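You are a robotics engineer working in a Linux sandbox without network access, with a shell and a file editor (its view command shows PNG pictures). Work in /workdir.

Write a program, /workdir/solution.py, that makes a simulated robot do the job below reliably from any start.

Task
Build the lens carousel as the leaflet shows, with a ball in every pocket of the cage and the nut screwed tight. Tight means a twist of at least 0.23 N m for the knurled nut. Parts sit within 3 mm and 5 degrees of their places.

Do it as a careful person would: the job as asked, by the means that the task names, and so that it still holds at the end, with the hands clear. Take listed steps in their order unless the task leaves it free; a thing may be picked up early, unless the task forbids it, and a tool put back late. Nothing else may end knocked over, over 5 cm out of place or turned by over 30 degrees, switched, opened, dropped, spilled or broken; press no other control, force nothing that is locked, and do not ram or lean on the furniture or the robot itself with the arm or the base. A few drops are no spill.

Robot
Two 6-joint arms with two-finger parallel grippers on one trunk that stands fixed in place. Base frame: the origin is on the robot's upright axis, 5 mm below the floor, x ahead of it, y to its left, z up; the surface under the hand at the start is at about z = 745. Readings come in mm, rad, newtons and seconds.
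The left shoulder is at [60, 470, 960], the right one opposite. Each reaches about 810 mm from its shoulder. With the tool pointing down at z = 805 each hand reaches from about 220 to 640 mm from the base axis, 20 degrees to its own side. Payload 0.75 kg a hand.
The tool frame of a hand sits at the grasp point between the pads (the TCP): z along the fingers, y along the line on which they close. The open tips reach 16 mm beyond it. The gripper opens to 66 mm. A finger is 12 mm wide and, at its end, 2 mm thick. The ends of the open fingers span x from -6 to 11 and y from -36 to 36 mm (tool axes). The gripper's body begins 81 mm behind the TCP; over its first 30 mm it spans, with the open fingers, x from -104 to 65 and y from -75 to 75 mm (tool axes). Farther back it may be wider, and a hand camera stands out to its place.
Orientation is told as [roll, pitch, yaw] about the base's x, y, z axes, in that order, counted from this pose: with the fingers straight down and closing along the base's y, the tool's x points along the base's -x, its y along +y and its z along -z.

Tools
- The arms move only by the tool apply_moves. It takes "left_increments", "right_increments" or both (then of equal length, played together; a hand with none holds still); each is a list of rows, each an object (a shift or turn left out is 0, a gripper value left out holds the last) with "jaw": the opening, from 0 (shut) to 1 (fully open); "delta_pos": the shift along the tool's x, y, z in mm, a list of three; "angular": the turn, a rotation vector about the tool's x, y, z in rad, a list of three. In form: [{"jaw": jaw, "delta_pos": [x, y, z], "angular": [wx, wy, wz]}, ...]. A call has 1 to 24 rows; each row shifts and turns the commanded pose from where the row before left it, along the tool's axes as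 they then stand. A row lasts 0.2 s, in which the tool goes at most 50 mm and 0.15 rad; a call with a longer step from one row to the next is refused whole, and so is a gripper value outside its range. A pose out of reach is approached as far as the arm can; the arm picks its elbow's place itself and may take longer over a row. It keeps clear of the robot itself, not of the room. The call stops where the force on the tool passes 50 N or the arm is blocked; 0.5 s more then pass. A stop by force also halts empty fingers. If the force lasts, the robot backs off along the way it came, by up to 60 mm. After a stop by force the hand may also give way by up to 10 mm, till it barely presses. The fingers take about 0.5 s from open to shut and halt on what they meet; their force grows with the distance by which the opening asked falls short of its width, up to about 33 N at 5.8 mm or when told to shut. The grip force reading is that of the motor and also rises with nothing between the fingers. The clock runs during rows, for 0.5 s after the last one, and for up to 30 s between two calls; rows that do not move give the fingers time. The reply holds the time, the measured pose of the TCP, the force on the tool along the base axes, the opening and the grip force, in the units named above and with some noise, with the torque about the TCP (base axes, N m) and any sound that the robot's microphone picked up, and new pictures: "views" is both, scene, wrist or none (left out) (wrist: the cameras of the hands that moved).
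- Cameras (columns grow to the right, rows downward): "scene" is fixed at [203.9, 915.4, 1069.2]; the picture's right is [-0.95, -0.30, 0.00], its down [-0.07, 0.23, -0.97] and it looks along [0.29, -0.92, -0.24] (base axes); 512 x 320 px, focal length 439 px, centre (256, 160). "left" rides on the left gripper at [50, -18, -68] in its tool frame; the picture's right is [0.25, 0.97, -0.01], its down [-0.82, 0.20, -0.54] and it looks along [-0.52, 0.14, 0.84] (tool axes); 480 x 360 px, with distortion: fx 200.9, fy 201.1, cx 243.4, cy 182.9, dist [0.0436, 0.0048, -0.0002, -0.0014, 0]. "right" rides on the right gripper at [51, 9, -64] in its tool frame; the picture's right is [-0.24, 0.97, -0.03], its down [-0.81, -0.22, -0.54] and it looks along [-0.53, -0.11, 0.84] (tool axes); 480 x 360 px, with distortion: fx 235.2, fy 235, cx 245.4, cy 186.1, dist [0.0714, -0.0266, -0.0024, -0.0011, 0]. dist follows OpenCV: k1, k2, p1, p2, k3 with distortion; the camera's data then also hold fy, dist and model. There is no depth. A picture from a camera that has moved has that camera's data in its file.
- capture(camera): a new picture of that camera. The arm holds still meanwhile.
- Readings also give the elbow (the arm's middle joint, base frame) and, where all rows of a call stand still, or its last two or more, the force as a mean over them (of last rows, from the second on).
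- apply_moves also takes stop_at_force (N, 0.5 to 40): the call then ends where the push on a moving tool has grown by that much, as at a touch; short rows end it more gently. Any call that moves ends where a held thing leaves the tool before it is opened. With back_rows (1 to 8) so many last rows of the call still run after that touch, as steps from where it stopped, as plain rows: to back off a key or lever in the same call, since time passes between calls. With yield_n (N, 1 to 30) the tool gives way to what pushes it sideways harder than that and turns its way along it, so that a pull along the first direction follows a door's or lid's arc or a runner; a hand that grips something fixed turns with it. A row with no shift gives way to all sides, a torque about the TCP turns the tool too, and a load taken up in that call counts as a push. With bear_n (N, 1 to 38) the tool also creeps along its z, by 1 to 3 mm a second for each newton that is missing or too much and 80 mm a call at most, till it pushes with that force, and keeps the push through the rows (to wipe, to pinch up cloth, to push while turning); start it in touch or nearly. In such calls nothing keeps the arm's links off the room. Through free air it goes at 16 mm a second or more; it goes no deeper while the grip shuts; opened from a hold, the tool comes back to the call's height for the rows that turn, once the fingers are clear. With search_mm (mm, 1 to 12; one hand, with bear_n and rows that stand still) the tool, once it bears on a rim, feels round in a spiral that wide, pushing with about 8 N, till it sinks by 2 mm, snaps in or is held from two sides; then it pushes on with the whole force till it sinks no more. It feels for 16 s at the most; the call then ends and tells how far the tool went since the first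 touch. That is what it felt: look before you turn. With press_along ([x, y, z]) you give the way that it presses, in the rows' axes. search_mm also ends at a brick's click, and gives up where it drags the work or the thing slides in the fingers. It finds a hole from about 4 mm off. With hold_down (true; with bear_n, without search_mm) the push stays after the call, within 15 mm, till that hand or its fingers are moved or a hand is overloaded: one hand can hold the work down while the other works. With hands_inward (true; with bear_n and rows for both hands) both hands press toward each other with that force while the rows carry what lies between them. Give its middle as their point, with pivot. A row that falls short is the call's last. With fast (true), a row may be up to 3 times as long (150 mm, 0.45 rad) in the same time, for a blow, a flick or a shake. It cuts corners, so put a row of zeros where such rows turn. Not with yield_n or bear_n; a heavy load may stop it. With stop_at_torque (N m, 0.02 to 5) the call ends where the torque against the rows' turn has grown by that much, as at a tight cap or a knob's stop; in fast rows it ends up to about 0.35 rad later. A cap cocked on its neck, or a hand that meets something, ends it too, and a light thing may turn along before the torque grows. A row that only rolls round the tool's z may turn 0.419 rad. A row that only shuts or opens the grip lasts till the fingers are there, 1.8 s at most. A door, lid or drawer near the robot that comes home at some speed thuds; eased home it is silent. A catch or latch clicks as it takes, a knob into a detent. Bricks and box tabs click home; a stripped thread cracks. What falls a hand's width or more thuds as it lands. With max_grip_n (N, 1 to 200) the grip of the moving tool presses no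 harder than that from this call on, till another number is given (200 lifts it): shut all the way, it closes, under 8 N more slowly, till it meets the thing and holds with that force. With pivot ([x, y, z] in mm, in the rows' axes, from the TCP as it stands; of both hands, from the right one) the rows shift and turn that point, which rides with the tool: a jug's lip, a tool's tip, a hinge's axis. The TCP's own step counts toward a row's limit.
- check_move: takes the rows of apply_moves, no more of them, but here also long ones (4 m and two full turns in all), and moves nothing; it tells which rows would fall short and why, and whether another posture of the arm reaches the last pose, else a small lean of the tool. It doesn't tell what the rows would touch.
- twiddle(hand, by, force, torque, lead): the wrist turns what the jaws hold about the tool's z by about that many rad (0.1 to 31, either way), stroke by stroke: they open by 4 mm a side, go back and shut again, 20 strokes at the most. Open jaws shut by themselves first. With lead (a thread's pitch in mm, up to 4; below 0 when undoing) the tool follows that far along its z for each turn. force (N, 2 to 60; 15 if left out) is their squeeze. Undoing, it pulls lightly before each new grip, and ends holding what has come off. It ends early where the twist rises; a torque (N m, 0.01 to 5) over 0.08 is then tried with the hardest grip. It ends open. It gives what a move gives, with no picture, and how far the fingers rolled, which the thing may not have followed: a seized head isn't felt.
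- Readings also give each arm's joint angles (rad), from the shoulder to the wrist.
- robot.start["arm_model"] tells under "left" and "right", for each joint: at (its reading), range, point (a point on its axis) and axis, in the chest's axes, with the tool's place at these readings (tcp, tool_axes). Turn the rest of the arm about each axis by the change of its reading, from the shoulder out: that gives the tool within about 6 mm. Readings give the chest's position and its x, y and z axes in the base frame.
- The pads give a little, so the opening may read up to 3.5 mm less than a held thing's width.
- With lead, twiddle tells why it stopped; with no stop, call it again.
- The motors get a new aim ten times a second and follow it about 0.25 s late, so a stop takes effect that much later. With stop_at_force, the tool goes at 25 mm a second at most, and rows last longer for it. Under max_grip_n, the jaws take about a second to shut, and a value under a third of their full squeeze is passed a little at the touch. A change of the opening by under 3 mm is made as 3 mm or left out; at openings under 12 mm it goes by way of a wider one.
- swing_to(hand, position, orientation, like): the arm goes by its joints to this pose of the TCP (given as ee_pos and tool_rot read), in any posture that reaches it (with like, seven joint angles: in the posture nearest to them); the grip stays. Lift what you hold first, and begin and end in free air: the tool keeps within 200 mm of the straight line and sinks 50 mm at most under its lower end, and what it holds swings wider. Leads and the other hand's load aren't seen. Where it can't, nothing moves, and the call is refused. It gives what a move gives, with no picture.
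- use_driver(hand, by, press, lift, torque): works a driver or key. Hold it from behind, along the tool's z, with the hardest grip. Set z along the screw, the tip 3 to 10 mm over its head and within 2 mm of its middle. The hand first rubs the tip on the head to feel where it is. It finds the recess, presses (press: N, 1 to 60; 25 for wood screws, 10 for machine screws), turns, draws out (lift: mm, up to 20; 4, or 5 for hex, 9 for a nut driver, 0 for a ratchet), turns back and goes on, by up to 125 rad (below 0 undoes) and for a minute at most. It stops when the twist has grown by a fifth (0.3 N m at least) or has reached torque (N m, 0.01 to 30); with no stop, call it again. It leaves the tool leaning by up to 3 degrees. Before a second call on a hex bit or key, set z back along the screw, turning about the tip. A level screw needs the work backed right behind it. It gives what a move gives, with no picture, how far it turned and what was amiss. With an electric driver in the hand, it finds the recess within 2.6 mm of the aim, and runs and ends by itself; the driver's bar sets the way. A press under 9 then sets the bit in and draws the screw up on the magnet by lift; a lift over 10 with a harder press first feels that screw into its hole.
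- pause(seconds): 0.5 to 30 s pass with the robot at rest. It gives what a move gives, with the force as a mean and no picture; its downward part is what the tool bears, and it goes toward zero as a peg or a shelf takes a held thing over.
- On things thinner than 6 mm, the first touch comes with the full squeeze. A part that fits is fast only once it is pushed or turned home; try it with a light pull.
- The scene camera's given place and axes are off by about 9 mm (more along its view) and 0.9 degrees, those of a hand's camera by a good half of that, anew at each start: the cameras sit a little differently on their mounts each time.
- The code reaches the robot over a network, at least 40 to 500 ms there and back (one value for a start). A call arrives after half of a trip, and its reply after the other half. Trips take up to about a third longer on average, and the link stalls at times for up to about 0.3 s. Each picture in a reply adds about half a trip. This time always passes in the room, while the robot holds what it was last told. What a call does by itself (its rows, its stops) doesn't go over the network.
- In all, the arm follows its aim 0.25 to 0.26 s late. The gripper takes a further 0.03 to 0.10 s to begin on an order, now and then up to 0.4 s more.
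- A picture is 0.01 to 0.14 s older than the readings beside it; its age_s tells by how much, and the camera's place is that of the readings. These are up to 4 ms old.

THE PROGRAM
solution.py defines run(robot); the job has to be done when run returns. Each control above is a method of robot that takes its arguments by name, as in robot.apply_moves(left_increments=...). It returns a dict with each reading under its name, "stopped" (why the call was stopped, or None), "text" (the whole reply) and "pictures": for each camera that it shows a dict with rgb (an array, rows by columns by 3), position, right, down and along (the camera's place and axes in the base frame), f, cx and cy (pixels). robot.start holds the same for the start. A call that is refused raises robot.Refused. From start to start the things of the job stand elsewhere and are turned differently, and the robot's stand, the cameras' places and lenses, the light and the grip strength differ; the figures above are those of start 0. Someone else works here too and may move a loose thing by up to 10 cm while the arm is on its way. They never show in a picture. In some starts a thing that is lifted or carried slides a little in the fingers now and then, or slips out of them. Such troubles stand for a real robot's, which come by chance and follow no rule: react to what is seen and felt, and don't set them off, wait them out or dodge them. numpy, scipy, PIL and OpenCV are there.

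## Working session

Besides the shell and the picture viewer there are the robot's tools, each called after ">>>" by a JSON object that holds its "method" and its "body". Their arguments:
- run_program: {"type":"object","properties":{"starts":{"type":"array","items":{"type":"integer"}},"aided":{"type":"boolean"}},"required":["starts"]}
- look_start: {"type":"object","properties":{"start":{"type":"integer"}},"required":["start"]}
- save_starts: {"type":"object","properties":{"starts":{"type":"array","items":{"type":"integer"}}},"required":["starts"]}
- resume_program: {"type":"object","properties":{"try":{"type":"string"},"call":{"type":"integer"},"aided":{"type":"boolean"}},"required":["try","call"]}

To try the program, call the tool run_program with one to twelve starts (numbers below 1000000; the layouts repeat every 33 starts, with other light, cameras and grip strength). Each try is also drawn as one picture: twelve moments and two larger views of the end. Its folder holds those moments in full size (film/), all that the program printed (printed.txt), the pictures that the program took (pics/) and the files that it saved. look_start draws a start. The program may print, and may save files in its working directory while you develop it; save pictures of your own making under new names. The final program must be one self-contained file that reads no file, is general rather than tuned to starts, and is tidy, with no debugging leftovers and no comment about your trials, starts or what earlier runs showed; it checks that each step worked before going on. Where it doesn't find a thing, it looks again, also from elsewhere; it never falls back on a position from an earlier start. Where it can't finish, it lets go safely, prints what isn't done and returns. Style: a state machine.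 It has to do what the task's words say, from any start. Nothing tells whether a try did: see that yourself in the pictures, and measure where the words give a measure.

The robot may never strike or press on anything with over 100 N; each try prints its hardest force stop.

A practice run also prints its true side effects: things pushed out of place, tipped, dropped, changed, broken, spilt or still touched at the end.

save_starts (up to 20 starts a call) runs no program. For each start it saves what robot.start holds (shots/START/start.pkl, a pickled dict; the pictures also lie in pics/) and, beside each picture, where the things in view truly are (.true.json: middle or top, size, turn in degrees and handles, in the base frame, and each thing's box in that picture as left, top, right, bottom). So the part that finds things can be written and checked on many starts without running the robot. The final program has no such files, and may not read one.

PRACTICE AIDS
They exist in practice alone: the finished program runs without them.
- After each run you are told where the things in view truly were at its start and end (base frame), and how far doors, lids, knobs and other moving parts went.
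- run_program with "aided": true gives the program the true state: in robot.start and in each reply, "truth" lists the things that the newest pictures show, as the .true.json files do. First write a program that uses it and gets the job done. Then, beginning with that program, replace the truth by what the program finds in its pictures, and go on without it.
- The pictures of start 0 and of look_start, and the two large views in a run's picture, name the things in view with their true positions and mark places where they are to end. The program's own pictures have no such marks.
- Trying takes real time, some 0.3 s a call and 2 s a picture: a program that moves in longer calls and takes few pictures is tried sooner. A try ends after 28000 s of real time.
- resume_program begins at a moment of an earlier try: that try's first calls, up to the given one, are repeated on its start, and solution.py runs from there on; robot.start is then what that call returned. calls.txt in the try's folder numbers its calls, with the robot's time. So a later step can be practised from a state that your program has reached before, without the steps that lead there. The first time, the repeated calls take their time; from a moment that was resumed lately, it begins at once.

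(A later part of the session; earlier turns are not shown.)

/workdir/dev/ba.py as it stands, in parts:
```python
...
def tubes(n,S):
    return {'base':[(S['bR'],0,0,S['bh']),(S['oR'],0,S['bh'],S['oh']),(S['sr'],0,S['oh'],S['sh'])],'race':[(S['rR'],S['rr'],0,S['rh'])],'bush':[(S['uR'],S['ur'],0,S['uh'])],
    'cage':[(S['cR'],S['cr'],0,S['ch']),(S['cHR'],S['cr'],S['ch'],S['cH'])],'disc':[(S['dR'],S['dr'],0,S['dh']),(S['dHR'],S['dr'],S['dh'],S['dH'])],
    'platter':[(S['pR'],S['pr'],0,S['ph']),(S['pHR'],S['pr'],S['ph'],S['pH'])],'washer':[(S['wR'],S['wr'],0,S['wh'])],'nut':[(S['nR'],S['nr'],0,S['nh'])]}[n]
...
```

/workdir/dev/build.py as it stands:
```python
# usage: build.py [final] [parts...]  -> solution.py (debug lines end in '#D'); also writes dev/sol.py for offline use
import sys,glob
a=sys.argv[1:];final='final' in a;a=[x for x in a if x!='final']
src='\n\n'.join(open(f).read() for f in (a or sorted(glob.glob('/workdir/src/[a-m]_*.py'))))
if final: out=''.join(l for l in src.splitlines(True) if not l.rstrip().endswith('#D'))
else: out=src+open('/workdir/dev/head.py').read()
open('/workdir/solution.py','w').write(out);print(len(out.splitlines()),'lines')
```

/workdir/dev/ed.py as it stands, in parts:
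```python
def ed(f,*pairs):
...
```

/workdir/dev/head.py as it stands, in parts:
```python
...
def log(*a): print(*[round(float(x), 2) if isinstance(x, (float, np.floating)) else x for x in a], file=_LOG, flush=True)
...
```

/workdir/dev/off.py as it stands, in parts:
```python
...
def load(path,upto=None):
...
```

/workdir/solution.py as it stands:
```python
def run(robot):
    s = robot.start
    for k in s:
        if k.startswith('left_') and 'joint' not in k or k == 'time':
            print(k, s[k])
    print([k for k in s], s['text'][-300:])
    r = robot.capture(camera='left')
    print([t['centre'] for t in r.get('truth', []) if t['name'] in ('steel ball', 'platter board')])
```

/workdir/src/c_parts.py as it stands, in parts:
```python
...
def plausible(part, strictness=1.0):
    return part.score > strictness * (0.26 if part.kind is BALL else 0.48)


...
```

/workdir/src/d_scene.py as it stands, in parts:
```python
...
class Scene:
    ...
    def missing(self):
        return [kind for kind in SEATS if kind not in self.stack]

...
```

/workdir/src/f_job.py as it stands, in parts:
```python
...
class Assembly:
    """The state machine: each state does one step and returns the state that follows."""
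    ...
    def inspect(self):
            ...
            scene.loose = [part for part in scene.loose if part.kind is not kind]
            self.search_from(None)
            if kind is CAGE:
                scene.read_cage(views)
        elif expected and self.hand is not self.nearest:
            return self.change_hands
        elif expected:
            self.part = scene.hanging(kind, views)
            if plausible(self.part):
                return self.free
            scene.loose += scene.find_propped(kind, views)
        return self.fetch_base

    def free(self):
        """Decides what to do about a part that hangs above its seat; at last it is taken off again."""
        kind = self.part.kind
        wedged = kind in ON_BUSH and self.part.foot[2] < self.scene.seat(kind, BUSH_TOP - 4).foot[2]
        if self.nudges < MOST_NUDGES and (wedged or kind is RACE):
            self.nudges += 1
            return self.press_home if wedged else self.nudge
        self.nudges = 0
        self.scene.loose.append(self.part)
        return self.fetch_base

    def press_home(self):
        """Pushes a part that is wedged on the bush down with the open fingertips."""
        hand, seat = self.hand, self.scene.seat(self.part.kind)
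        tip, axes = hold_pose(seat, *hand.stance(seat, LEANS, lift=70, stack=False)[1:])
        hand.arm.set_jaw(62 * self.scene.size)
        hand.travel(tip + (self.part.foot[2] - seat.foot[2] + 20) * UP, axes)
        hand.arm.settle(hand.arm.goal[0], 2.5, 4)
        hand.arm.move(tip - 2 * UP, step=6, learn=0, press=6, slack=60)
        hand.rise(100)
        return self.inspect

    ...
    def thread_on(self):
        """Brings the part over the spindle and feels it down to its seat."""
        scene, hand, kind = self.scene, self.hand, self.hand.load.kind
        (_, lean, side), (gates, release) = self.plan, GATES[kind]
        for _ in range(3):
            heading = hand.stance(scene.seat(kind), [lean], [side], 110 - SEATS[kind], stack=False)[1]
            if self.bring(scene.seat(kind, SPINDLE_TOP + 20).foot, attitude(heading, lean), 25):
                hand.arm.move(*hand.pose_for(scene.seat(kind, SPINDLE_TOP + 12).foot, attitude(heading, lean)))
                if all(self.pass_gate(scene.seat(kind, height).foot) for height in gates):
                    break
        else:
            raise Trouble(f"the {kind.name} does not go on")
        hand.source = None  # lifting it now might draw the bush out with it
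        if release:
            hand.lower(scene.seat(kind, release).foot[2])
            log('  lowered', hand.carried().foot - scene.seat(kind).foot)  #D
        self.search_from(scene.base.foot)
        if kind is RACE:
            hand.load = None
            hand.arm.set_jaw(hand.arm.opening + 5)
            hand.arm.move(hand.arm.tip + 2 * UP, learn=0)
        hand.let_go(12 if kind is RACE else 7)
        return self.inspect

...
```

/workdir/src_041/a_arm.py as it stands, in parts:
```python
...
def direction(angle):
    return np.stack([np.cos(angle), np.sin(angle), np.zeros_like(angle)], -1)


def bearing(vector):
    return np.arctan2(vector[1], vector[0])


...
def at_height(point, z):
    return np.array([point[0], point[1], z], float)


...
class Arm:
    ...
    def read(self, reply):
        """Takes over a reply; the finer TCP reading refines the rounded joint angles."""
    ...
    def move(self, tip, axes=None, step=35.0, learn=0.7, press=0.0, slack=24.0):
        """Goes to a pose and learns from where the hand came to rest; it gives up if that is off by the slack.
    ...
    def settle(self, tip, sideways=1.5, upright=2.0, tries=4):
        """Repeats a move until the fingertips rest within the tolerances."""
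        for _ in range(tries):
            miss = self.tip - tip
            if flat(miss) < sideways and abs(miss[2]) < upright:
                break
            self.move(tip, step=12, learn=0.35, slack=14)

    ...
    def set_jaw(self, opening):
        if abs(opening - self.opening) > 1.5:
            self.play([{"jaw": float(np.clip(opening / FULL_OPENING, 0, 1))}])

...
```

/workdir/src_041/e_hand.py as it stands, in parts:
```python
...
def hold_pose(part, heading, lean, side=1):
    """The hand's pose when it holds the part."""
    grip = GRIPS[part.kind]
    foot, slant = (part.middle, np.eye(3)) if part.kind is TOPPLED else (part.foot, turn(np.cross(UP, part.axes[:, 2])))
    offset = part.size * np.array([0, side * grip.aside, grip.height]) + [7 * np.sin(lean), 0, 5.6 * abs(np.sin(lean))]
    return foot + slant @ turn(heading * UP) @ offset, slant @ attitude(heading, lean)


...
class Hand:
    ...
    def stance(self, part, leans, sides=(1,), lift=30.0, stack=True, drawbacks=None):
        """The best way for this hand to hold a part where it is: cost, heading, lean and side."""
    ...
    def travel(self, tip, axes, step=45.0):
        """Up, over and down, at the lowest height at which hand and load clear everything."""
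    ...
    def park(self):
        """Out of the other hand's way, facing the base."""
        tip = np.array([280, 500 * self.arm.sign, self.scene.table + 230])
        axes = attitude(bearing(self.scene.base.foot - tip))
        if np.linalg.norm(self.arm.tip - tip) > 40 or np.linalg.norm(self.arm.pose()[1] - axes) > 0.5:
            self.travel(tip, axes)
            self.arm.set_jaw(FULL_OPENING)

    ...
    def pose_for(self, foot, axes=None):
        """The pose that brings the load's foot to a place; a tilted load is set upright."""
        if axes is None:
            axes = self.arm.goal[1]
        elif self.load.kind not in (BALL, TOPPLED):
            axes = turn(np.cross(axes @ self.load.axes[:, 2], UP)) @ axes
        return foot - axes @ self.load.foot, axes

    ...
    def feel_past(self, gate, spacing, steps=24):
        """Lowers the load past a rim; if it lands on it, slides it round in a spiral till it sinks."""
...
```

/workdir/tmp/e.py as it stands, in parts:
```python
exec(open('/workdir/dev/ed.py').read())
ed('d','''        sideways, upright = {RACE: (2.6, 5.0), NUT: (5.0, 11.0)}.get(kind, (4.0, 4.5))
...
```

View /workdir/tmp/m.png

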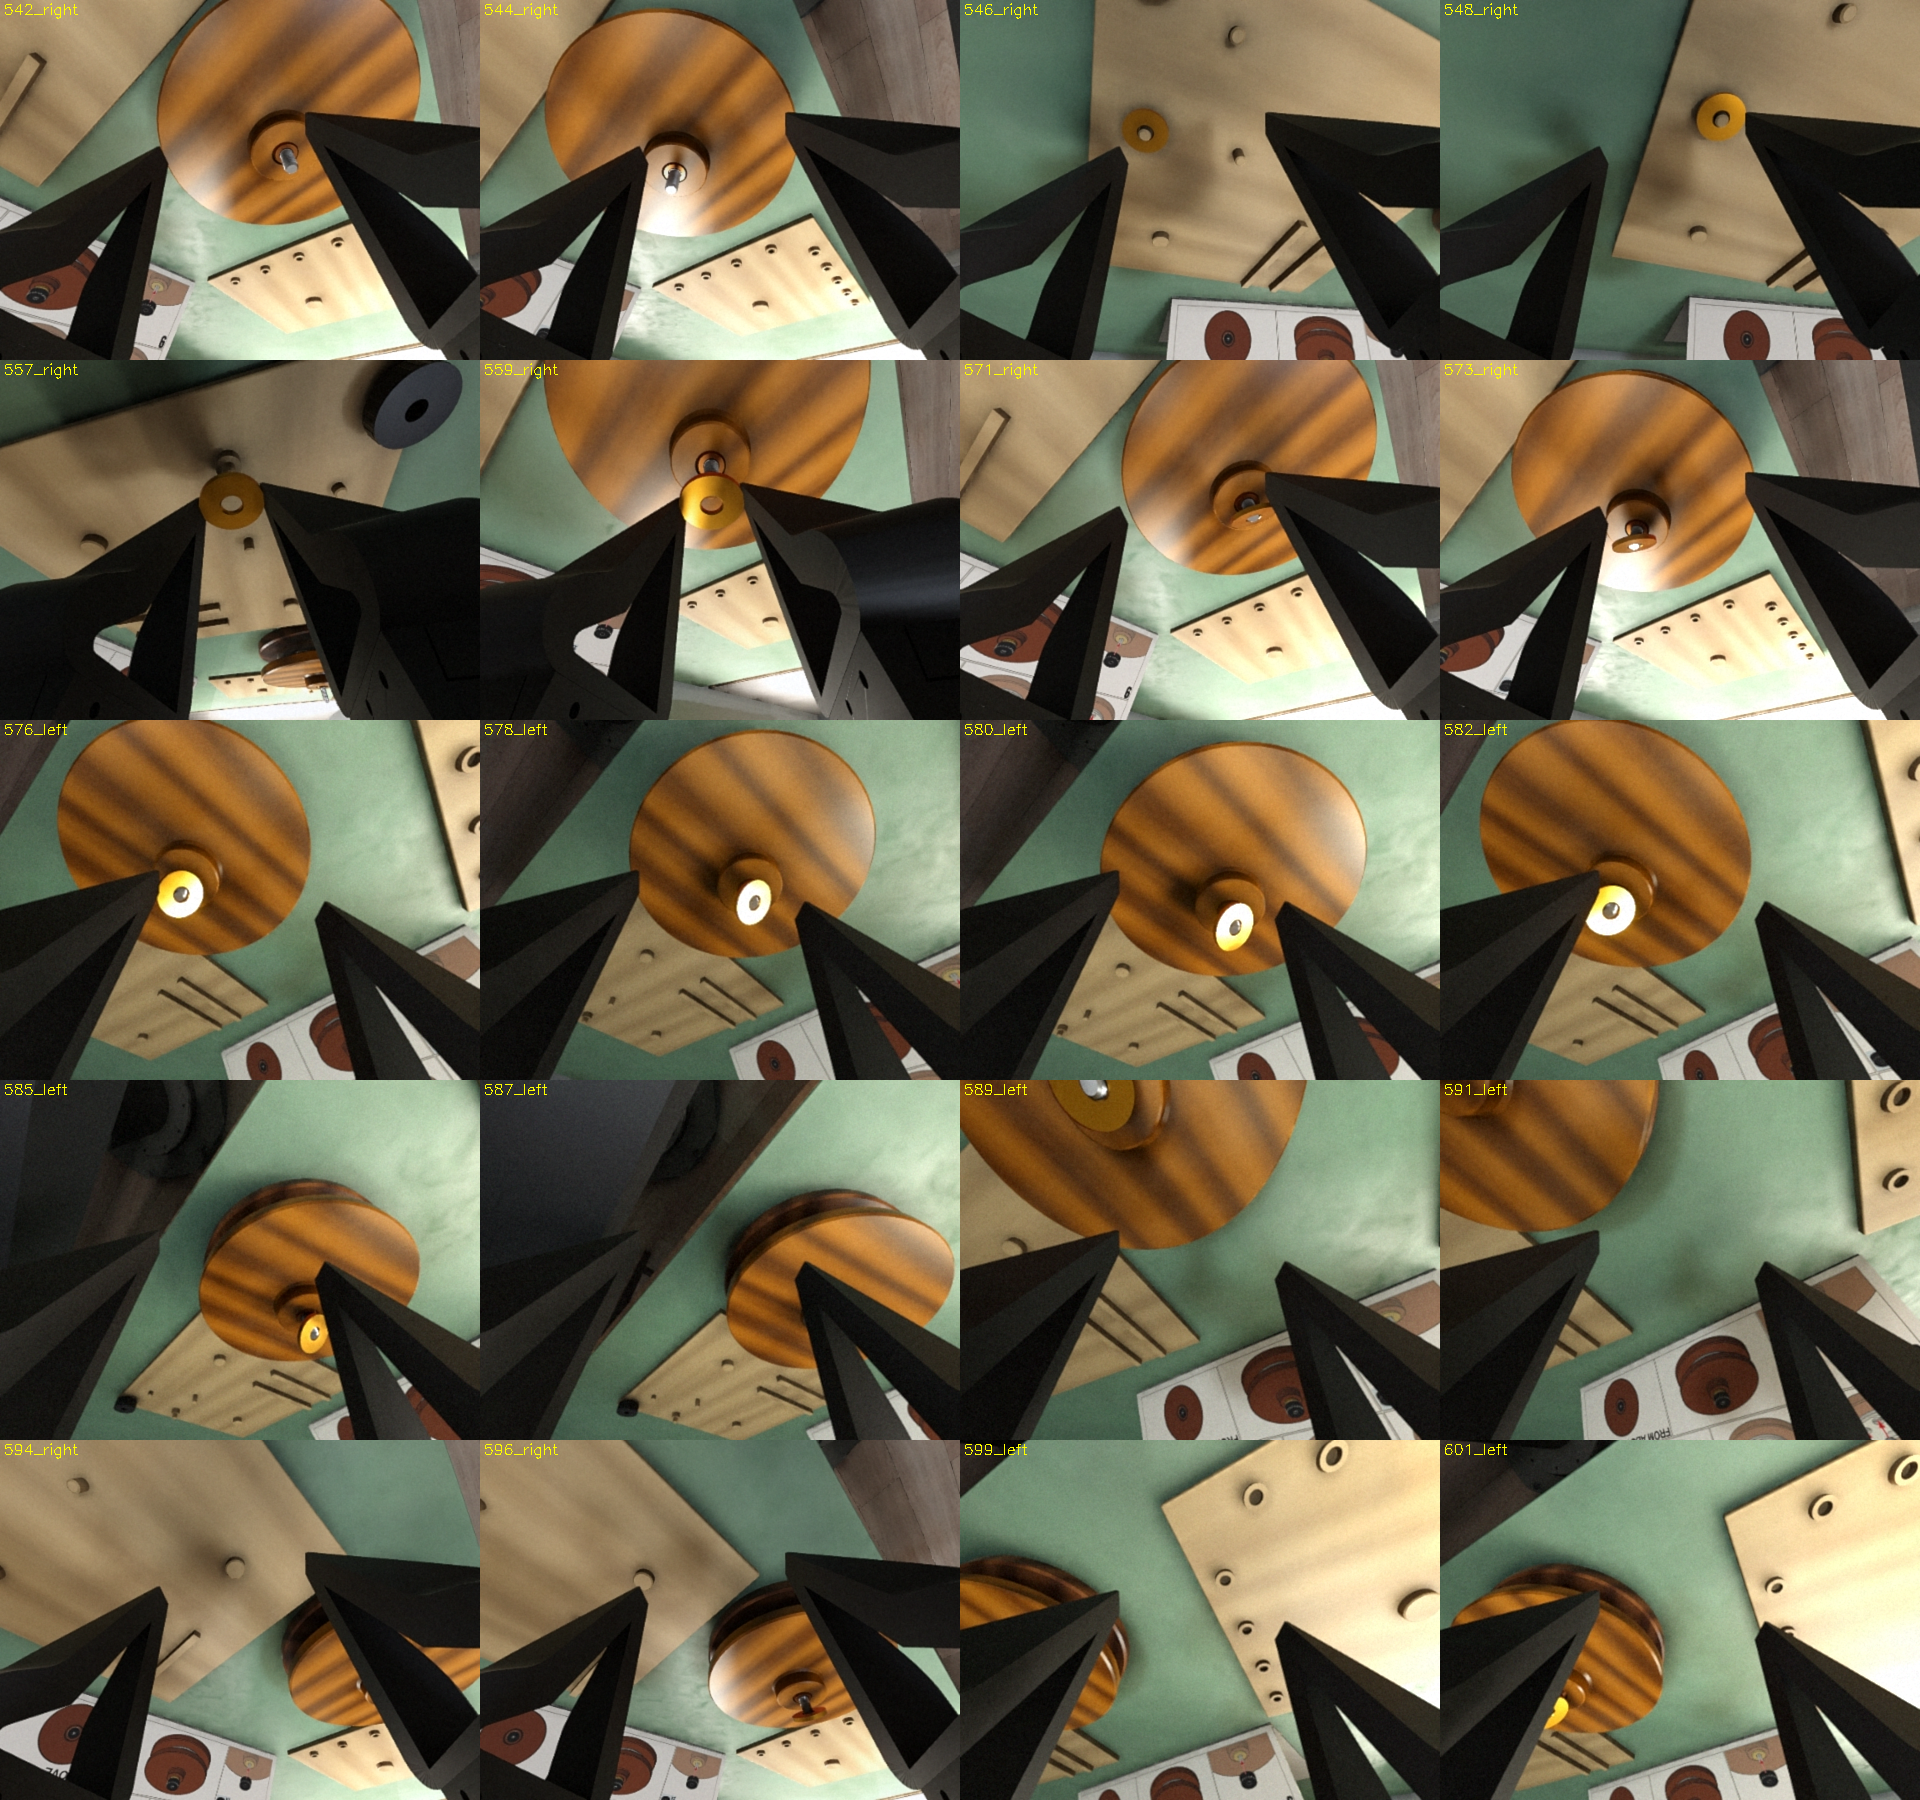

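```bash
cd /workdir && cat dev/ed.py; cat src/x_drop2.py; cat dev/head.py; python - <<'EOF'
exec(open('/workdir/dev/ed.py').read())
ed('f',
'''            if plausible(self.part):
                return self.free
''',
'''            # A washer that is cocked on the spindle's tip hardly shows, so the fingers try it in any case.
            if plausible(self.part) or (kind is WASHER and not self.nudges):
                return self.free
''',
'''        wedged = kind in ON_BUSH and self.part.foot[2] < self.scene.seat(kind, BUSH_TOP - 4).foot[2]
        if self.nudges < MOST_NUDGES and (wedged or kind is RACE):
            self.nudges += 1
            return self.press_home if wedged else self.nudge
        self.nudges = 0
''',
'''        wedged = kind in ON_BUSH and self.part.foot[2] < self.scene.seat(kind, BUSH_TOP - 4).foot[2]
        if self.nudges < MOST_NUDGES and (wedged or kind in (RACE, WASHER)):
            self.nudges += 1
            return self.nudge if kind is RACE else self.press_home
''',
'''        """Pushes a part that is wedged on the bush down with the open fingertips."""
        hand, seat = self.hand, self.scene.seat(self.part.kind)
        tip, axes = hold_pose(seat, *hand.stance(seat, LEANS, lift=70, stack=False)[1:])
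        hand.arm.set_jaw(62 * self.scene.size)
        hand.travel(tip + (self.part.foot[2] - seat.foot[2] + 20) * UP, axes)
        hand.arm.settle(hand.arm.goal[0], 2.5, 4)
        hand.arm.move(tip - 2 * UP, step=6, learn=0, press=6, slack=60)
''',
'''        """Pushes a part that is wedged on the bush or the spindle down with a fingertip on either side of it."""
        scene, hand, kind = self.scene, self.hand, self.part.kind
        tip, axes = hold_pose(scene.seat(kind), *hand.stance(scene.seat(kind), LEANS, lift=70, stack=False)[1:])
        tip += scene.size * (kind.tubes[0][3] - GRIPS[kind].height) * UP
        hand.arm.set_jaw(scene.size * (62 if kind.wide else 17))
        hand.travel(at_height(tip, scene.table + scene.size * SPINDLE_TOP + 20), axes)
        hand.arm.settle(hand.arm.goal[0], 1.5, 4)
        hand.arm.move(tip, step=6, learn=0, press=6, slack=60)
''',
'''        hand.source = None  # lifting it now might draw the bush out with it
''',
'''        hand.source = None  # lifting it now might draw the bush out with it
        self.nudges = 0
''')
EOF
```

```text
def ed(f,*pairs):
    import glob
    f=glob.glob(f'/workdir/src/{f}_*.py')[0];s=open(f).read()
    for a,b in zip(pairs[::2],pairs[1::2]):
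        if isinstance(a,tuple):
            i=s.index(a[0]);j=s.index(a[1],i+1) if a[1] else len(s);s=s[:i]+b+s[j:]
        else:
            assert s.count(a)==1,(s.count(a),a);s=s.replace(a,b)
    open(f,'w').write(s)
_thread, _rng = Assembly.thread_on, np.random.default_rng()
_left = DROPS
MOST_SURVEYS = 2
def thread_on(self):
    hand, scene = self.hand, self.scene
    kind = hand.load.kind
    if _left.get(kind.name, 0) == 0:
        return _thread(self)
    _left[kind.name] -= 1
    (_, lean, side), arm = self.plan, hand.arm
    heading = hand.stance(scene.seat(kind), [lean], [side], 110 - SEATS[kind], stack=False)[1]
    end = hand.pose_for(scene.seat(kind, SPINDLE_TOP + 20).foot, attitude(heading, lean))
    first = arm.within_reach(at_height(arm.tip, end[0][2] - 12), arm.goal[1])
    path = arm.path(arm.solve(*first), arm.within_reach(*end), 5)
    d = np.array([flat(hand.carried(arm.pose(q)).foot - scene.base.foot) for q in path])
    want = _rng.uniform(10, min(d[0], 190))
    hand.travel(*arm.pose(path[abs(d - want).argmin()]), step=25)
    arm.set_jaw(arm.opening + 8)
    arm.set_jaw(0)
    raise Trouble(f"DROP {want:.0f}")
Assembly.thread_on = thread_on
_choose = Assembly.choose
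def choose(self):
    return None if len(_CALLS) > LIMIT or self.scene.missing[0] is STOP else _choose(self)
Assembly.choose = choose


import pickle as _pk, time as _tm
np.set_printoptions(precision=1, suppress=True, linewidth=200, legacy="1.25")
_LOG = open('log.txt', 'w'); _CALLS = []; _T = {}
def log(*a): print(*[round(float(x), 2) if isinstance(x, (float, np.floating)) else x for x in a], file=_LOG, flush=True)
def truth(n): return [(*map(int, t['centre'][:2]), int(t['foot_top_z'][0]) if t['tilt'] < 3 else int(t['centre'][2]), t['tilt'], int(t['yaw'])) for t in _T.get('t', []) if t['name'].endswith(n)]
class _Spy:
    def __init__(s, r): s._r = r; s.start = r.start; s.Refused = r.Refused; _CALLS.append(('start', {}, r.start))
    def __getattr__(s, n):
        def f(**k):
            o = getattr(s._r, n)(**k); _CALLS.append((n, k, {a: b for a, b in o.items() if a != 'text'}))
            if o.get('truth'): _T['t'] = o['truth']
            x = {a: b for a, b in o.items() if not a.startswith(('left_', 'right_', 'chest', 't', 'pict', 'stop')) and 'joints allow' not in a and b}
            if x: log('   extra', x)
            if n == 'capture': log('   pic', len(_CALLS) - 1)
            return o
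        return f
_run = run
def run(robot):
    t = _tm.time()
    try: _run(_Spy(robot))
    finally:
        log('real', _tm.time() - t, 'cpu', _tm.process_time()); _pk.dump(_CALLS, open('log.pkl', 'wb'))
```

```bash
cd /workdir && python - <<'EOF'
exec(open('/workdir/dev/ed.py').read())
ed('f','(kind is WASHER and not self.nudges)','(kind is WASHER and self.nudges < self.surveys)')
EOF
cat > src/x_cock.py <<'EOF'
_rng, _left = np.random.default_rng(), [7]
MOST_SURVEYS = 2
_gate = Assembly.pass_gate
def pass_gate(self, gate):
    hand, arm = self.hand, self.hand.arm
    if hand.load.kind is not WASHER or _left[0] == 0:
        return _gate(self, gate)
    _left[0] -= 1
    off = _rng.choice([-1, 1]) * _rng.uniform(1.5, 4.5)
    gate = gate + off * direction(bearing(arm.goal[1][:, 0]))
    arm.settle(hand.pose_for(gate + 5 * UP)[0], 1.0, 2.5)
    ok = hand.feel_past(gate, 1.5)
    log('COCK', off, ok)
    return ok
Assembly.pass_gate = pass_gate
_choose = Assembly.choose
def choose(self):
    scene = self.scene
    if scene.missing[0] is BALL:
        scene.stack.append(BALL); scene.loose = [p for p in scene.loose if p.kind is not BALL]
        SEATS[DISC] -= 1.5; SEATS[PLATTER] -= 1.5
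    if scene.missing[0] is NUT:
        if _left[0] == 0:
            return None
        scene.stack.remove(WASHER); scene.loose.append(replace(scene.seat(WASHER), score=0.8)); scene.tried = []
        self.hand.park() if _left[0] % 2 else None
    return None if len(_CALLS) > 750 else _choose(self)
Assembly.choose = choose
EOF
python dev/build.py src/[a-m]_*.py src/x_cock.py && tail -5 solution.py
```

```text
2164 lines
def run(robot):
    t = _tm.time()
    try: _run(_Spy(robot))
    finally:
        log('real', _tm.time() - t, 'cpu', _tm.process_time()); _pk.dump(_CALLS, open('log.pkl', 'wb'))
```

>>> {"method": "run_program", "body": {"starts": [180,147,173,175,177,179], "aided": true}}

```text
start 180: the program ran to its end; ended at 717 s after 501 calls; force stops 0; side effects: none; picture: runs/053_start180/film.png
truly, at the start (base frame, mm): spindle base middle [460.0, 95.0, 775.0], turned -81.0 degrees; grooved race middle [511.0, -96.0, 753.0], turned 67.0 degrees; bronze bush middle [425.0, -201.0, 764.0], turned 131.0 degrees; ball cage middle [508.0, -235.0, 748.0], turned 62.0 degrees; steel ball middle [336.0, 262.0, 750.0], turned -12.0 degrees; steel ball middle [365.0, 433.0, 750.0], turned 172.0 degrees; steel ball middle [331.0, 420.0, 750.0], turned 80.0 degrees; steel ball middle [478.0, 273.0, 750.0], turned 77.0 degrees; steel ball middle [569.0, 289.0, 750.0], turned -180.0 degrees; steel ball middle [585.0, 362.0, 750.0], turned 2.0 degrees; steel ball middle [486.0, 243.0, 750.0], turned -15.0 degrees; steel ball middle [594.0, 394.0, 750.0], turned 166.0 degrees; thrust disc middle [373.0, -88.0, 747.0], turned -143.0 degrees; acacia platter middle [485.0, 397.0, 754.0], turned 53.0 degrees; brass washer middle [397.0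, -267.0, 750.0], turned 95.0 degrees; knurled nut middle [312.0, -275.0, 750.0], turned 3.0 degrees
truly, at the end (base frame, mm): spindle base middle [345.0, 71.0, 775.0], turned -44.0 degrees; grooved race middle [346.0, 71.0, 753.0], turned 56.0 degrees; steel ball middle [335.0, 262.0, 750.0], turned -11.0 degrees; acacia platter middle [345.0, 70.0, 785.0], turned 9.0 degrees; brass washer middle [345.0, 71.0, 802.0], turned 13.0 degrees; knurled nut middle [311.0, -277.0, 750.0], turned 3.0 degrees; platter board middle [457.0, 377.0, 741.0], turned -94.0 degrees; bearing board middle [439.0, -164.0, 744.0], turned -92.0 degrees
Not done: the nut is not in place; the nut is not tight

start 147: the program ran to its end; ended at 1308 s after 740 calls; force stops 0; side effects: none; picture: runs/053_start147/film.png
truly, at the start (base frame, mm): spindle base middle [459.0, 95.0, 775.0], turned -81.0 degrees; grooved race middle [511.0, -96.0, 753.0], turned 67.0 degrees; bronze bush middle [425.0, -201.0, 764.0], turned 131.0 degrees; ball cage middle [508.0, -234.0, 748.0], turned 62.0 degrees; steel ball middle [336.0, 262.0, 750.0], turned -12.0 degrees; steel ball middle [365.0, 433.0, 750.0], turned 172.0 degrees; steel ball middle [331.0, 420.0, 750.0], turned 80.0 degrees; steel ball middle [478.0, 273.0, 750.0], turned 77.0 degrees; steel ball middle [339.0, 307.0, 754.0], turned -94.0 degrees; steel ball middle [569.0, 289.0, 750.0], turned -180.0 degrees; steel ball middle [585.0, 362.0, 750.0], turned 2.0 degrees; steel ball middle [486.0, 243.0, 750.0], turned -15.0 degrees; steel ball middle [594.0, 394.0, 750.0], turned 166.0 degrees; thrust disc middle [373.0, -87.0, 747.0], turned -143.0 degrees; acacia platter middle [485.0,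 398.0, 754.0], turned 53.0 degrees; brass washer middle [397.0, -267.0, 750.0], turned 95.0 degrees
truly, at the end (base frame, mm): spindle base middle [333.0, 84.0, 775.0], turned -41.0 degrees; grooved race middle [333.0, 83.0, 753.0], turned 57.0 degrees; steel ball middle [335.0, 262.0, 750.0], turned -11.0 degrees; steel ball middle [364.0, 433.0, 750.0], turned 172.0 degrees; steel ball middle [330.0, 420.0, 750.0], turned 80.0 degrees; steel ball middle [477.0, 273.0, 750.0], turned 77.0 degrees; steel ball middle [338.0, 307.0, 754.0], turned -94.0 degrees; steel ball middle [568.0, 290.0, 750.0], turned -179.0 degrees; steel ball middle [584.0, 363.0, 750.0], turned 2.0 degrees; steel ball middle [485.0, 243.0, 750.0], turned -15.0 degrees; steel ball middle [593.0, 394.0, 750.0], turned 166.0 degrees; acacia platter middle [332.0, 84.0, 785.0], turned 7.0 degrees; brass washer middle [323.0, 86.0, 811.0], turned -51.0 degrees; knurled nut middle [310.0, -276.0, 750.0], turned 3.0 degrees; platter board middle [457.0, 377.0, 741.0], turned -94.0 degrees; bearing board middle [440.0, -163.0, 744.0], turned -92.0 degrees
Not done: the washer is not in place; the nut is not in place; the nut is not tight

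start 173: the program ran to its end; ended at 705 s after 500 calls; force stops 0; side effects: none; picture: runs/053_start173/film.png
truly, at the start (base frame, mm): spindle base middle [429.0, 242.0, 791.0], turned -87.0 degrees; grooved race middle [498.0, 36.0, 769.0], turned -96.0 degrees; bronze bush middle [278.0, -69.0, 771.0], turned 54.0 degrees; ball cage middle [558.0, -137.0, 765.0], turned 46.0 degrees; steel ball middle [285.0, 508.0, 766.0], turned 17.0 degrees; steel ball middle [279.0, 472.0, 766.0], turned 0.0 degrees; steel ball middle [502.0, 462.0, 766.0], turned -168.0 degrees; steel ball middle [416.0, 378.0, 772.0], turned 5.0 degrees; steel ball middle [290.0, 435.0, 766.0], turned -6.0 degrees; steel ball middle [277.0, 374.0, 766.0], turned 45.0 degrees; steel ball middle [317.0, 351.0, 766.0], turned -92.0 degrees; steel ball middle [501.0, 395.0, 766.0], turned -163.0 degrees; steel ball middle [363.0, 372.0, 772.0], turned -89.0 degrees; thrust disc middle [360.0, 26.0, 764.0], turned -21.0 degrees; acacia platter middle [395.0, 505.0, 771.0], turned -142.0 degrees; brass washer middle [400.0, -143.0, 767.0], turned -106.0 degrees
truly, at the end (base frame, mm): spindle base middle [275.0, 188.0, 791.0], turned -87.0 degrees; grooved race middle [275.0, 188.0, 769.0], turned -148.0 degrees; ball cage middle [276.0, 189.0, 779.0], turned 128.0 degrees; acacia platter middle [274.0, 188.0, 800.0], turned 160.0 degrees; brass washer middle [276.0, 189.0, 816.0], turned -117.0 degrees; knurled nut middle [311.0, -78.0, 766.0], turned 79.0 degrees; platter board middle [371.0, 484.0, 758.0], turned -90.0 degrees
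Not done: the nut is not in place; the nut is not tight

start 175: the program ran to its end; ended at 747 s after 501 calls; force stops 0; side effects: none; picture: runs/053_start175/film.png
truly, at the start (base frame, mm): spindle base middle [433.0, 92.0, 779.0], turned -85.0 degrees; grooved race middle [484.0, -108.0, 756.0], turned 92.0 degrees; bronze bush middle [296.0, -315.0, 767.0], turned -61.0 degrees; ball cage middle [549.0, -293.0, 752.0], turned 27.0 degrees; steel ball middle [303.0, 450.0, 758.0], turned -92.0 degrees; steel ball middle [287.0, 393.0, 753.0], turned 30.0 degrees; steel ball middle [291.0, 276.0, 753.0], turned 50.0 degrees; steel ball middle [312.0, 232.0, 753.0], turned -159.0 degrees; steel ball middle [331.0, 305.0, 753.0], turned -98.0 degrees; steel ball middle [548.0, 228.0, 753.0], turned -12.0 degrees; steel ball middle [379.0, 242.0, 753.0], turned 176.0 degrees; steel ball middle [319.0, 346.0, 753.0], turned 46.0 degrees; steel ball middle [487.0, 246.0, 753.0], turned -28.0 degrees; thrust disc middle [343.0, -119.0, 751.0], turned 40.0 degrees; acacia platter middle [441.0, 356.0, 758.0], turned -70.0 degrees; brass washer middle [382.0, -298.0, 754.0], turned 97.0 degrees
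truly, at the end (base frame, mm): spindle base middle [371.0, 55.0, 779.0], turned -84.0 degrees; grooved race middle [371.0, 54.0, 756.0], turned 76.0 degrees; steel ball middle [303.0, 450.0, 758.0], turned -92.0 degrees; steel ball middle [286.0, 393.0, 753.0], turned 30.0 degrees; steel ball middle [291.0, 276.0, 753.0], turned 50.0 degrees; steel ball middle [312.0, 232.0, 753.0], turned -159.0 degrees; steel ball middle [331.0, 305.0, 753.0], turned -98.0 degrees; steel ball middle [547.0, 228.0, 753.0], turned -12.0 degrees; steel ball middle [379.0, 242.0, 753.0], turned 176.0 degrees; steel ball middle [318.0, 346.0, 753.0], turned 46.0 degrees; steel ball middle [487.0, 246.0, 753.0], turned -28.0 degrees; acacia platter middle [372.0, 54.0, 788.0], turned -101.0 degrees; brass washer middle [370.0, 54.0, 806.0], turned 42.0 degrees; knurled nut middle [344.0, -251.0, 753.0], turned -70.0 degrees; platter board middle [415.0, 335.0, 744.0], turned -92.0 degrees; bearing board middle [417.0, -189.0, 747.0], turned -86.0 degrees
Not done: the nut is not in place; the nut is not tight

start 177: the program ran to its end; ended at 1027 s after 676 calls; force stops 0; side effects: none; picture: runs/053_start177/film.png
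truly, at the start (base frame, mm): spindle base middle [485.0, 40.0, 788.0], turned -163.0 degrees; grooved race middle [557.0, -165.0, 766.0], turned -60.0 degrees; bronze bush middle [445.0, -284.0, 777.0], turned -130.0 degrees; ball cage middle [684.0, -296.0, 758.0], turned 45.0 degrees; steel ball middle [256.0, 390.0, 767.0], turned -77.0 degrees; steel ball middle [537.0, 227.0, 763.0], turned 29.0 degrees; steel ball middle [276.0, 299.0, 767.0], turned -77.0 degrees; steel ball middle [385.0, 193.0, 763.0], turned -3.0 degrees; steel ball middle [266.0, 344.0, 767.0], turned -178.0 degrees; steel ball middle [521.0, 337.0, 763.0], turned 42.0 degrees; steel ball middle [527.0, 278.0, 763.0], turned 122.0 degrees; steel ball middle [431.0, 202.0, 763.0], turned -174.0 degrees; steel ball middle [500.0, 195.0, 763.0], turned 20.0 degrees; thrust disc middle [426.0, -191.0, 760.0], turned -165.0 degrees; acacia platter middle [409.0, 335.0, 767.0], turned 64.0 degrees; brass washer middle [490.0, -359.0, 763.0], turned -95.0 degrees
truly, at the end (base frame, mm): spindle base middle [397.0, 39.0, 788.0], turned -140.0 degrees; grooved race middle [397.0, 39.0, 766.0], turned -83.0 degrees; ball cage middle [397.0, 40.0, 775.0], turned 85.0 degrees; steel ball middle [255.0, 390.0, 767.0], turned -77.0 degrees; steel ball middle [537.0, 227.0, 763.0], turned 29.0 degrees; steel ball middle [276.0, 299.0, 767.0], turned -77.0 degrees; steel ball middle [385.0, 193.0, 763.0], turned -3.0 degrees; steel ball middle [265.0, 344.0, 767.0], turned -178.0 degrees; steel ball middle [521.0, 337.0, 763.0], turned 42.0 degrees; steel ball middle [527.0, 278.0, 763.0], turned 122.0 degrees; steel ball middle [500.0, 195.0, 763.0], turned 20.0 degrees; acacia platter middle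 [397.0, 40.0, 797.0], turned 32.0 degrees; brass washer middle [398.0, 39.0, 814.0], turned -154.0 degrees; knurled nut middle [407.0, -361.0, 763.0], turned 100.0 degrees; platter board middle [390.0, 308.0, 754.0], turned -77.0 degrees; bearing board middle [506.0, -248.0, 757.0], turned -78.0 degrees
Not done: the nut is not in place; the nut is not tight

start 179: the program ran to its end; ended at 732 s after 489 calls; force stops 0; side effects: none; picture: runs/053_start179/film.png
truly, at the start (base frame, mm): spindle base middle [476.0, -14.0, 784.0], turned -100.0 degrees; grooved race middle [517.0, -196.0, 761.0], turned -75.0 degrees; bronze bush middle [375.0, -341.0, 773.0], turned -40.0 degrees; ball cage middle [533.0, -344.0, 757.0], turned 11.0 degrees; steel ball middle [399.0, 355.0, 758.0], turned 148.0 degrees; steel ball middle [544.0, 121.0, 758.0], turned 79.0 degrees; steel ball middle [390.0, 297.0, 758.0], turned 179.0 degrees; steel ball middle [619.0, 242.0, 758.0], turned 94.0 degrees; steel ball middle [421.0, 160.0, 758.0], turned 11.0 degrees; steel ball middle [573.0, 187.0, 758.0], turned 100.0 degrees; steel ball middle [413.0, 403.0, 758.0], turned -23.0 degrees; steel ball middle [477.0, 152.0, 758.0], turned 11.0 degrees; steel ball middle [351.0, 149.0, 758.0], turned -177.0 degrees; thrust disc middle [374.0, -209.0, 756.0], turned -38.0 degrees; acacia platter middle [508.0, 283.0, 763.0], turned 163.0 degrees; brass washer middle [421.0, -392.0, 759.0], turned 109.0 degrees
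truly, at the end (base frame, mm): spindle base middle [377.0, -22.0, 784.0], turned -112.0 degrees; grooved race middle [377.0, -22.0, 761.0], turned -74.0 degrees; bronze bush middle [376.0, -22.0, 788.0], turned 20.0 degrees; ball cage middle [377.0, -22.0, 771.0], turned 51.0 degrees; steel ball middle [398.0, 355.0, 758.0], turned 148.0 degrees; steel ball middle [544.0, 121.0, 758.0], turned 80.0 degrees; steel ball middle [390.0, 297.0, 758.0], turned 179.0 degrees; steel ball middle [619.0, 242.0, 758.0], turned 94.0 degrees; steel ball middle [421.0, 160.0, 758.0], turned 11.0 degrees; steel ball middle [573.0, 187.0, 758.0], turned 100.0 degrees; steel ball middle [413.0, 403.0, 758.0], turned -23.0 degrees; steel ball middle [476.0, 152.0, 758.0], turned 11.0 degrees; steel ball middle [351.0, 149.0, 758.0], turned -177.0 degrees; acacia platter middle [375.0, -23.0, 795.0], turned 128.0 degrees; brass washer middle [377.0, -22.0, 812.0], turned -150.0 degrees; knurled nut middle [357.0, -415.0, 758.0], turned 48.0 degrees
Setback with the washer in take: stopped in row 4 (right hand): the held thing left the tool; the commanded pose is now the measured one
Not done: the nut is not in place; the nut is not tight
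```

```bash
cd /workdir && for s in 147 177 180 175; do echo "--- $s"; grep -E 'COCK|past washer|press_home|seat\? washer|TROUBLE|load washer' runs/053_start$s/log.txt | grep -vE 'load washer' | cut -c1-140 | head -42; done
```

```text
--- 147
  past washer 0 [ 0.1  0.1 -4.5] [(332, 83, 811, 1, 132)] [(333, 83, 732, 0, -41)]
COCK 1.51 True
  seat? washer [ 0.9  0.6 -0.3] 0.0 0.71 1.0 [(333, 84, 800, 0, 131)]
  past washer 0 [ 0.6 -0.4 -5. ] [(332, 84, 813, 1, 165)] [(333, 84, 732, 0, -41)]
COCK 1.57 True
  seat? washer [ 0.4 -0.7 -1.2] 0.0 0.72 0.98 [(333, 84, 800, 0, 165)]
  past washer 13 [ 2.4  0.8 -3. ] [(333, 85, 818, 7, -167)] [(333, 84, 732, 0, -41)]
COCK 3.57 True
  seat? washer [-0.5 -0.7  0.3] 0.0 0.71 1.0 [(332, 83, 800, 0, -168)]
  past washer 1 [-3.3 -0.4 -7.1] [(332, 84, 813, 3, -75)] [(333, 84, 732, 0, -41)]
COCK -2.46 True
  seat? washer [ 0.6 -1.  -1. ] 0.0 0.72 1.0 [(333, 84, 800, 0, -76)]
  past washer 22 [-4.  -2.5 -3.6] [(325, 89, 818, 14, -32)] [(333, 84, 732, 0, -41)]
COCK 2.65 True
  seat? washer [-1.5 -0.7 -4.7] 0.0 0.2 0.96 [(323, 85, 810, 60, -54)]
== press_home left washer 686.2 427
  seat? washer [ 0.6 -1.6  4.6] 0.0 0.21 0.45 [(325, 84, 811, 77, -52)]
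  seat? washer [1.5 1.6 1.1] 0.0 0.17 0.25 [(325, 84, 811, 77, -52)]
== press_home left washer 947.4 560
  seat? washer [1.  1.6 3.3] 0.0 0.16 0.37 [(323, 86, 811, 78, -51)]
--- 177
  past washer 0 [ 0.4  0.1 -6. ] [(400, 36, 824, 0, -63)] [(400, 36, 745, 0, -140)]
COCK 1.68 True
  seat? washer [-0.1  0.1 -0.7] 0.0 0.83 1.0 [(400, 36, 813, 0, -62)]
  past washer 10 [-0.4 -1.2 -3.9] [(398, 41, 828, 36, -158)] [(399, 37, 745, 0, -140)]
COCK 2.26 True
  seat? washer [ 1.2 -1.8  4.7] 0.0 0.44 1.0 [(398, 39, 827, 54, -150)]
== press_home left washer 490.9 327
  seat? washer [ 0.3 -0.7 -0.2] 0.0 0.78 1.0 [(399, 37, 813, 0, -144)]
  past washer 11 [ 2.1 -1.7 -8. ] [(398, 38, 822, 1, 116)] [(398, 38, 745, 0, -140)]
COCK 1.92 True
  seat? washer [-0.4 -1.4 -0.4] 0.0 0.75 1.0 [(398, 37, 813, 0, 117)]
  past washer 3 [-0.3 -0.7 -3.2] [(398, 35, 829, 32, 172)] [(398, 38, 745, 0, -140)]
COCK -4.43 True
  seat? washer [ 1.8 -1.5  3.3] 0.0 0.23 0.18 [(392, 4, 798, 180, -166)]
== press_home left washer 605.6 412
  seat? washer [ 1.7 -1.5  4.5] 0.0 0.23 0.15 [(392, 4, 798, 180, -166)]
  seat? washer [ 0.9 -1.3  4.6] 0.0 0.22 0.17 [(392, 4, 798, 180, -166)]
== press_home left washer 860.1 551
  seat? washer [ 1.4 -1.2  3.3] 0.0 0.24 0.21 [(392, 4, 798, 180, -166)]
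  past washer 3 [-1.3 -1.1 -4.9] [(399, 37, 828, 144, -118)] [(398, 38, 745, 0, -140)]
COCK -4.29 True
  seat? washer [ 0.6 -1.4 -2.3] 0.0 0.23 0.24 [(399, 37, 827, 139, -127)]
== press_home left washer 921.9 600
  seat? washer [ 0.3 -0.8 -1.5] 0.0 0.77 1.0 [(398, 39, 814, 180, -133)]
  past washer 0 [ 1.2 -0.5 -4.9] [(397, 39, 827, 179, 170)] [(398, 39, 745, 0, -140)]
COCK 2.4 True
  seat? washer [-0.7  0.1  0.5] 0.0 0.78 0.94 [(398, 39, 814, 180, 170)]
  past washer 12 [ 1.8  0.  -4.1] [(397, 40, 828, 179, -155)] [(397, 39, 745, 0, -140)]
COCK 1.7 True
  seat? washer [ 1.2 -1.5  0.4] 0.0 0.75 1.0 [(398, 39, 814, 180, -154)]
--- 180
  past washer 11 [-4.6 -0.1 -3.2] [(346, 72, 815, 34, 57)] [(345, 71, 732, 0, -44)]
COCK -3.15 True
  seat? washer [-0.  -1.8  2.2] 0.0 0.76 1.0 [(345, 71, 800, 0, 56)]
COCK 3.46 False
COCK 3.47 False
  past washer 0 [ 2.4  0.  -3.3] [(346, 72, 815, 4, 14)] [(345, 71, 732, 0, -44)]
COCK 1.65 True
  seat? washer [ 0.8 -2.   0.9] 0.0 0.66 1.0 [(346, 71, 800, 0, 13)]
  past washer 8 [-4.3 -1.  -3.9] [(345, 71, 815, 8, -56)] [(345, 71, 732, 0, -44)]
COCK -3.43 True
  seat? washer [-0.3  0.1  0.2] 0.0 0.69 1.0 [(346, 71, 800, 0, -56)]
  past washer 0 [ 1.5  1.1 -5.3] [(345, 72, 812, 1, -21)] [(345, 71, 732, 0, -44)]
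COCK 2.25 True
  seat? washer [1.2 0.5 0.7] 0.0 0.65 0.95 [(345, 72, 800, 0, -21)]
  past washer 20 [-5.3  0.3 -7. ] [(345, 72, 810, 1, 13)] [(345, 71, 732, 0, -44)]
COCK -3.7 True
  seat? washer [-0.  -0.   1.1] 0.0 0.67 1.0 [(345, 71, 800, 0, 13)]
--- 175
  past washer 2 [-3.3 -1.  -4.3] [(372, 54, 819, 3, 107)] [(372, 54, 735, 0, -83)]
COCK -2.32 True
  seat? washer [ 1.  -1.  -0.8] 0.0 0.65 0.57 [(372, 53, 804, 0, 106)]
  past washer 8 [-4.1 -0.6 -9.2] [(372, 55, 815, 3, 108)] [(371, 55, 735, 0, -83)]
COCK -4.28 True
  seat? washer [-0.6 -1.4 -0.5] 0.0 0.78 0.95 [(371, 55, 804, 0, 106)]
  past washer 11 [ 3.  -0.4 -6. ] [(370, 55, 816, 0, -165)] [(371, 55, 735, 0, -84)]
COCK 3.77 True
  seat? washer [-0.7 -0.3  0.6] 0.0 0.74 0.91 [(370, 55, 804, 0, -164)]
  past washer 6 [-3.6  0.9 -4.7] [(371, 56, 817, 1, -75)] [(371, 55, 735, 0, -85)]
COCK -1.71 True
  seat? washer [-0.4  1.4  0. ] 0.0 0.77 0.92 [(371, 56, 804, 0, -75)]
  past washer 4 [ 1.2 -1.  -6.6] [(370, 56, 815, 1, -63)] [(371, 55, 735, 0, -85)]
COCK 2.43 True
  seat? washer [-0.6 -0.9 -0. ] 0.0 0.74 0.95 [(370, 55, 804, 0, -63)]
  past washer 4 [ 2.8 -0.8 -3.1] [(370, 56, 819, 0, -51)] [(371, 55, 735, 0, -84)]
COCK 3.59 True
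  seat? washer [-1.1 -1.   0.7] 0.0 0.73 0.95 [(370, 55, 804, 0, -49)]
  past washer 12 [ 2.7 -0.3 -3.7] [(370, 56, 818, 1, 41)] [(371, 55, 735, 0, -84)]
COCK 4.22 True
  seat? washer [-1.3 -0.3  0.8] 0.0 0.73 0.92 [(370, 54, 804, 0, 42)]
```

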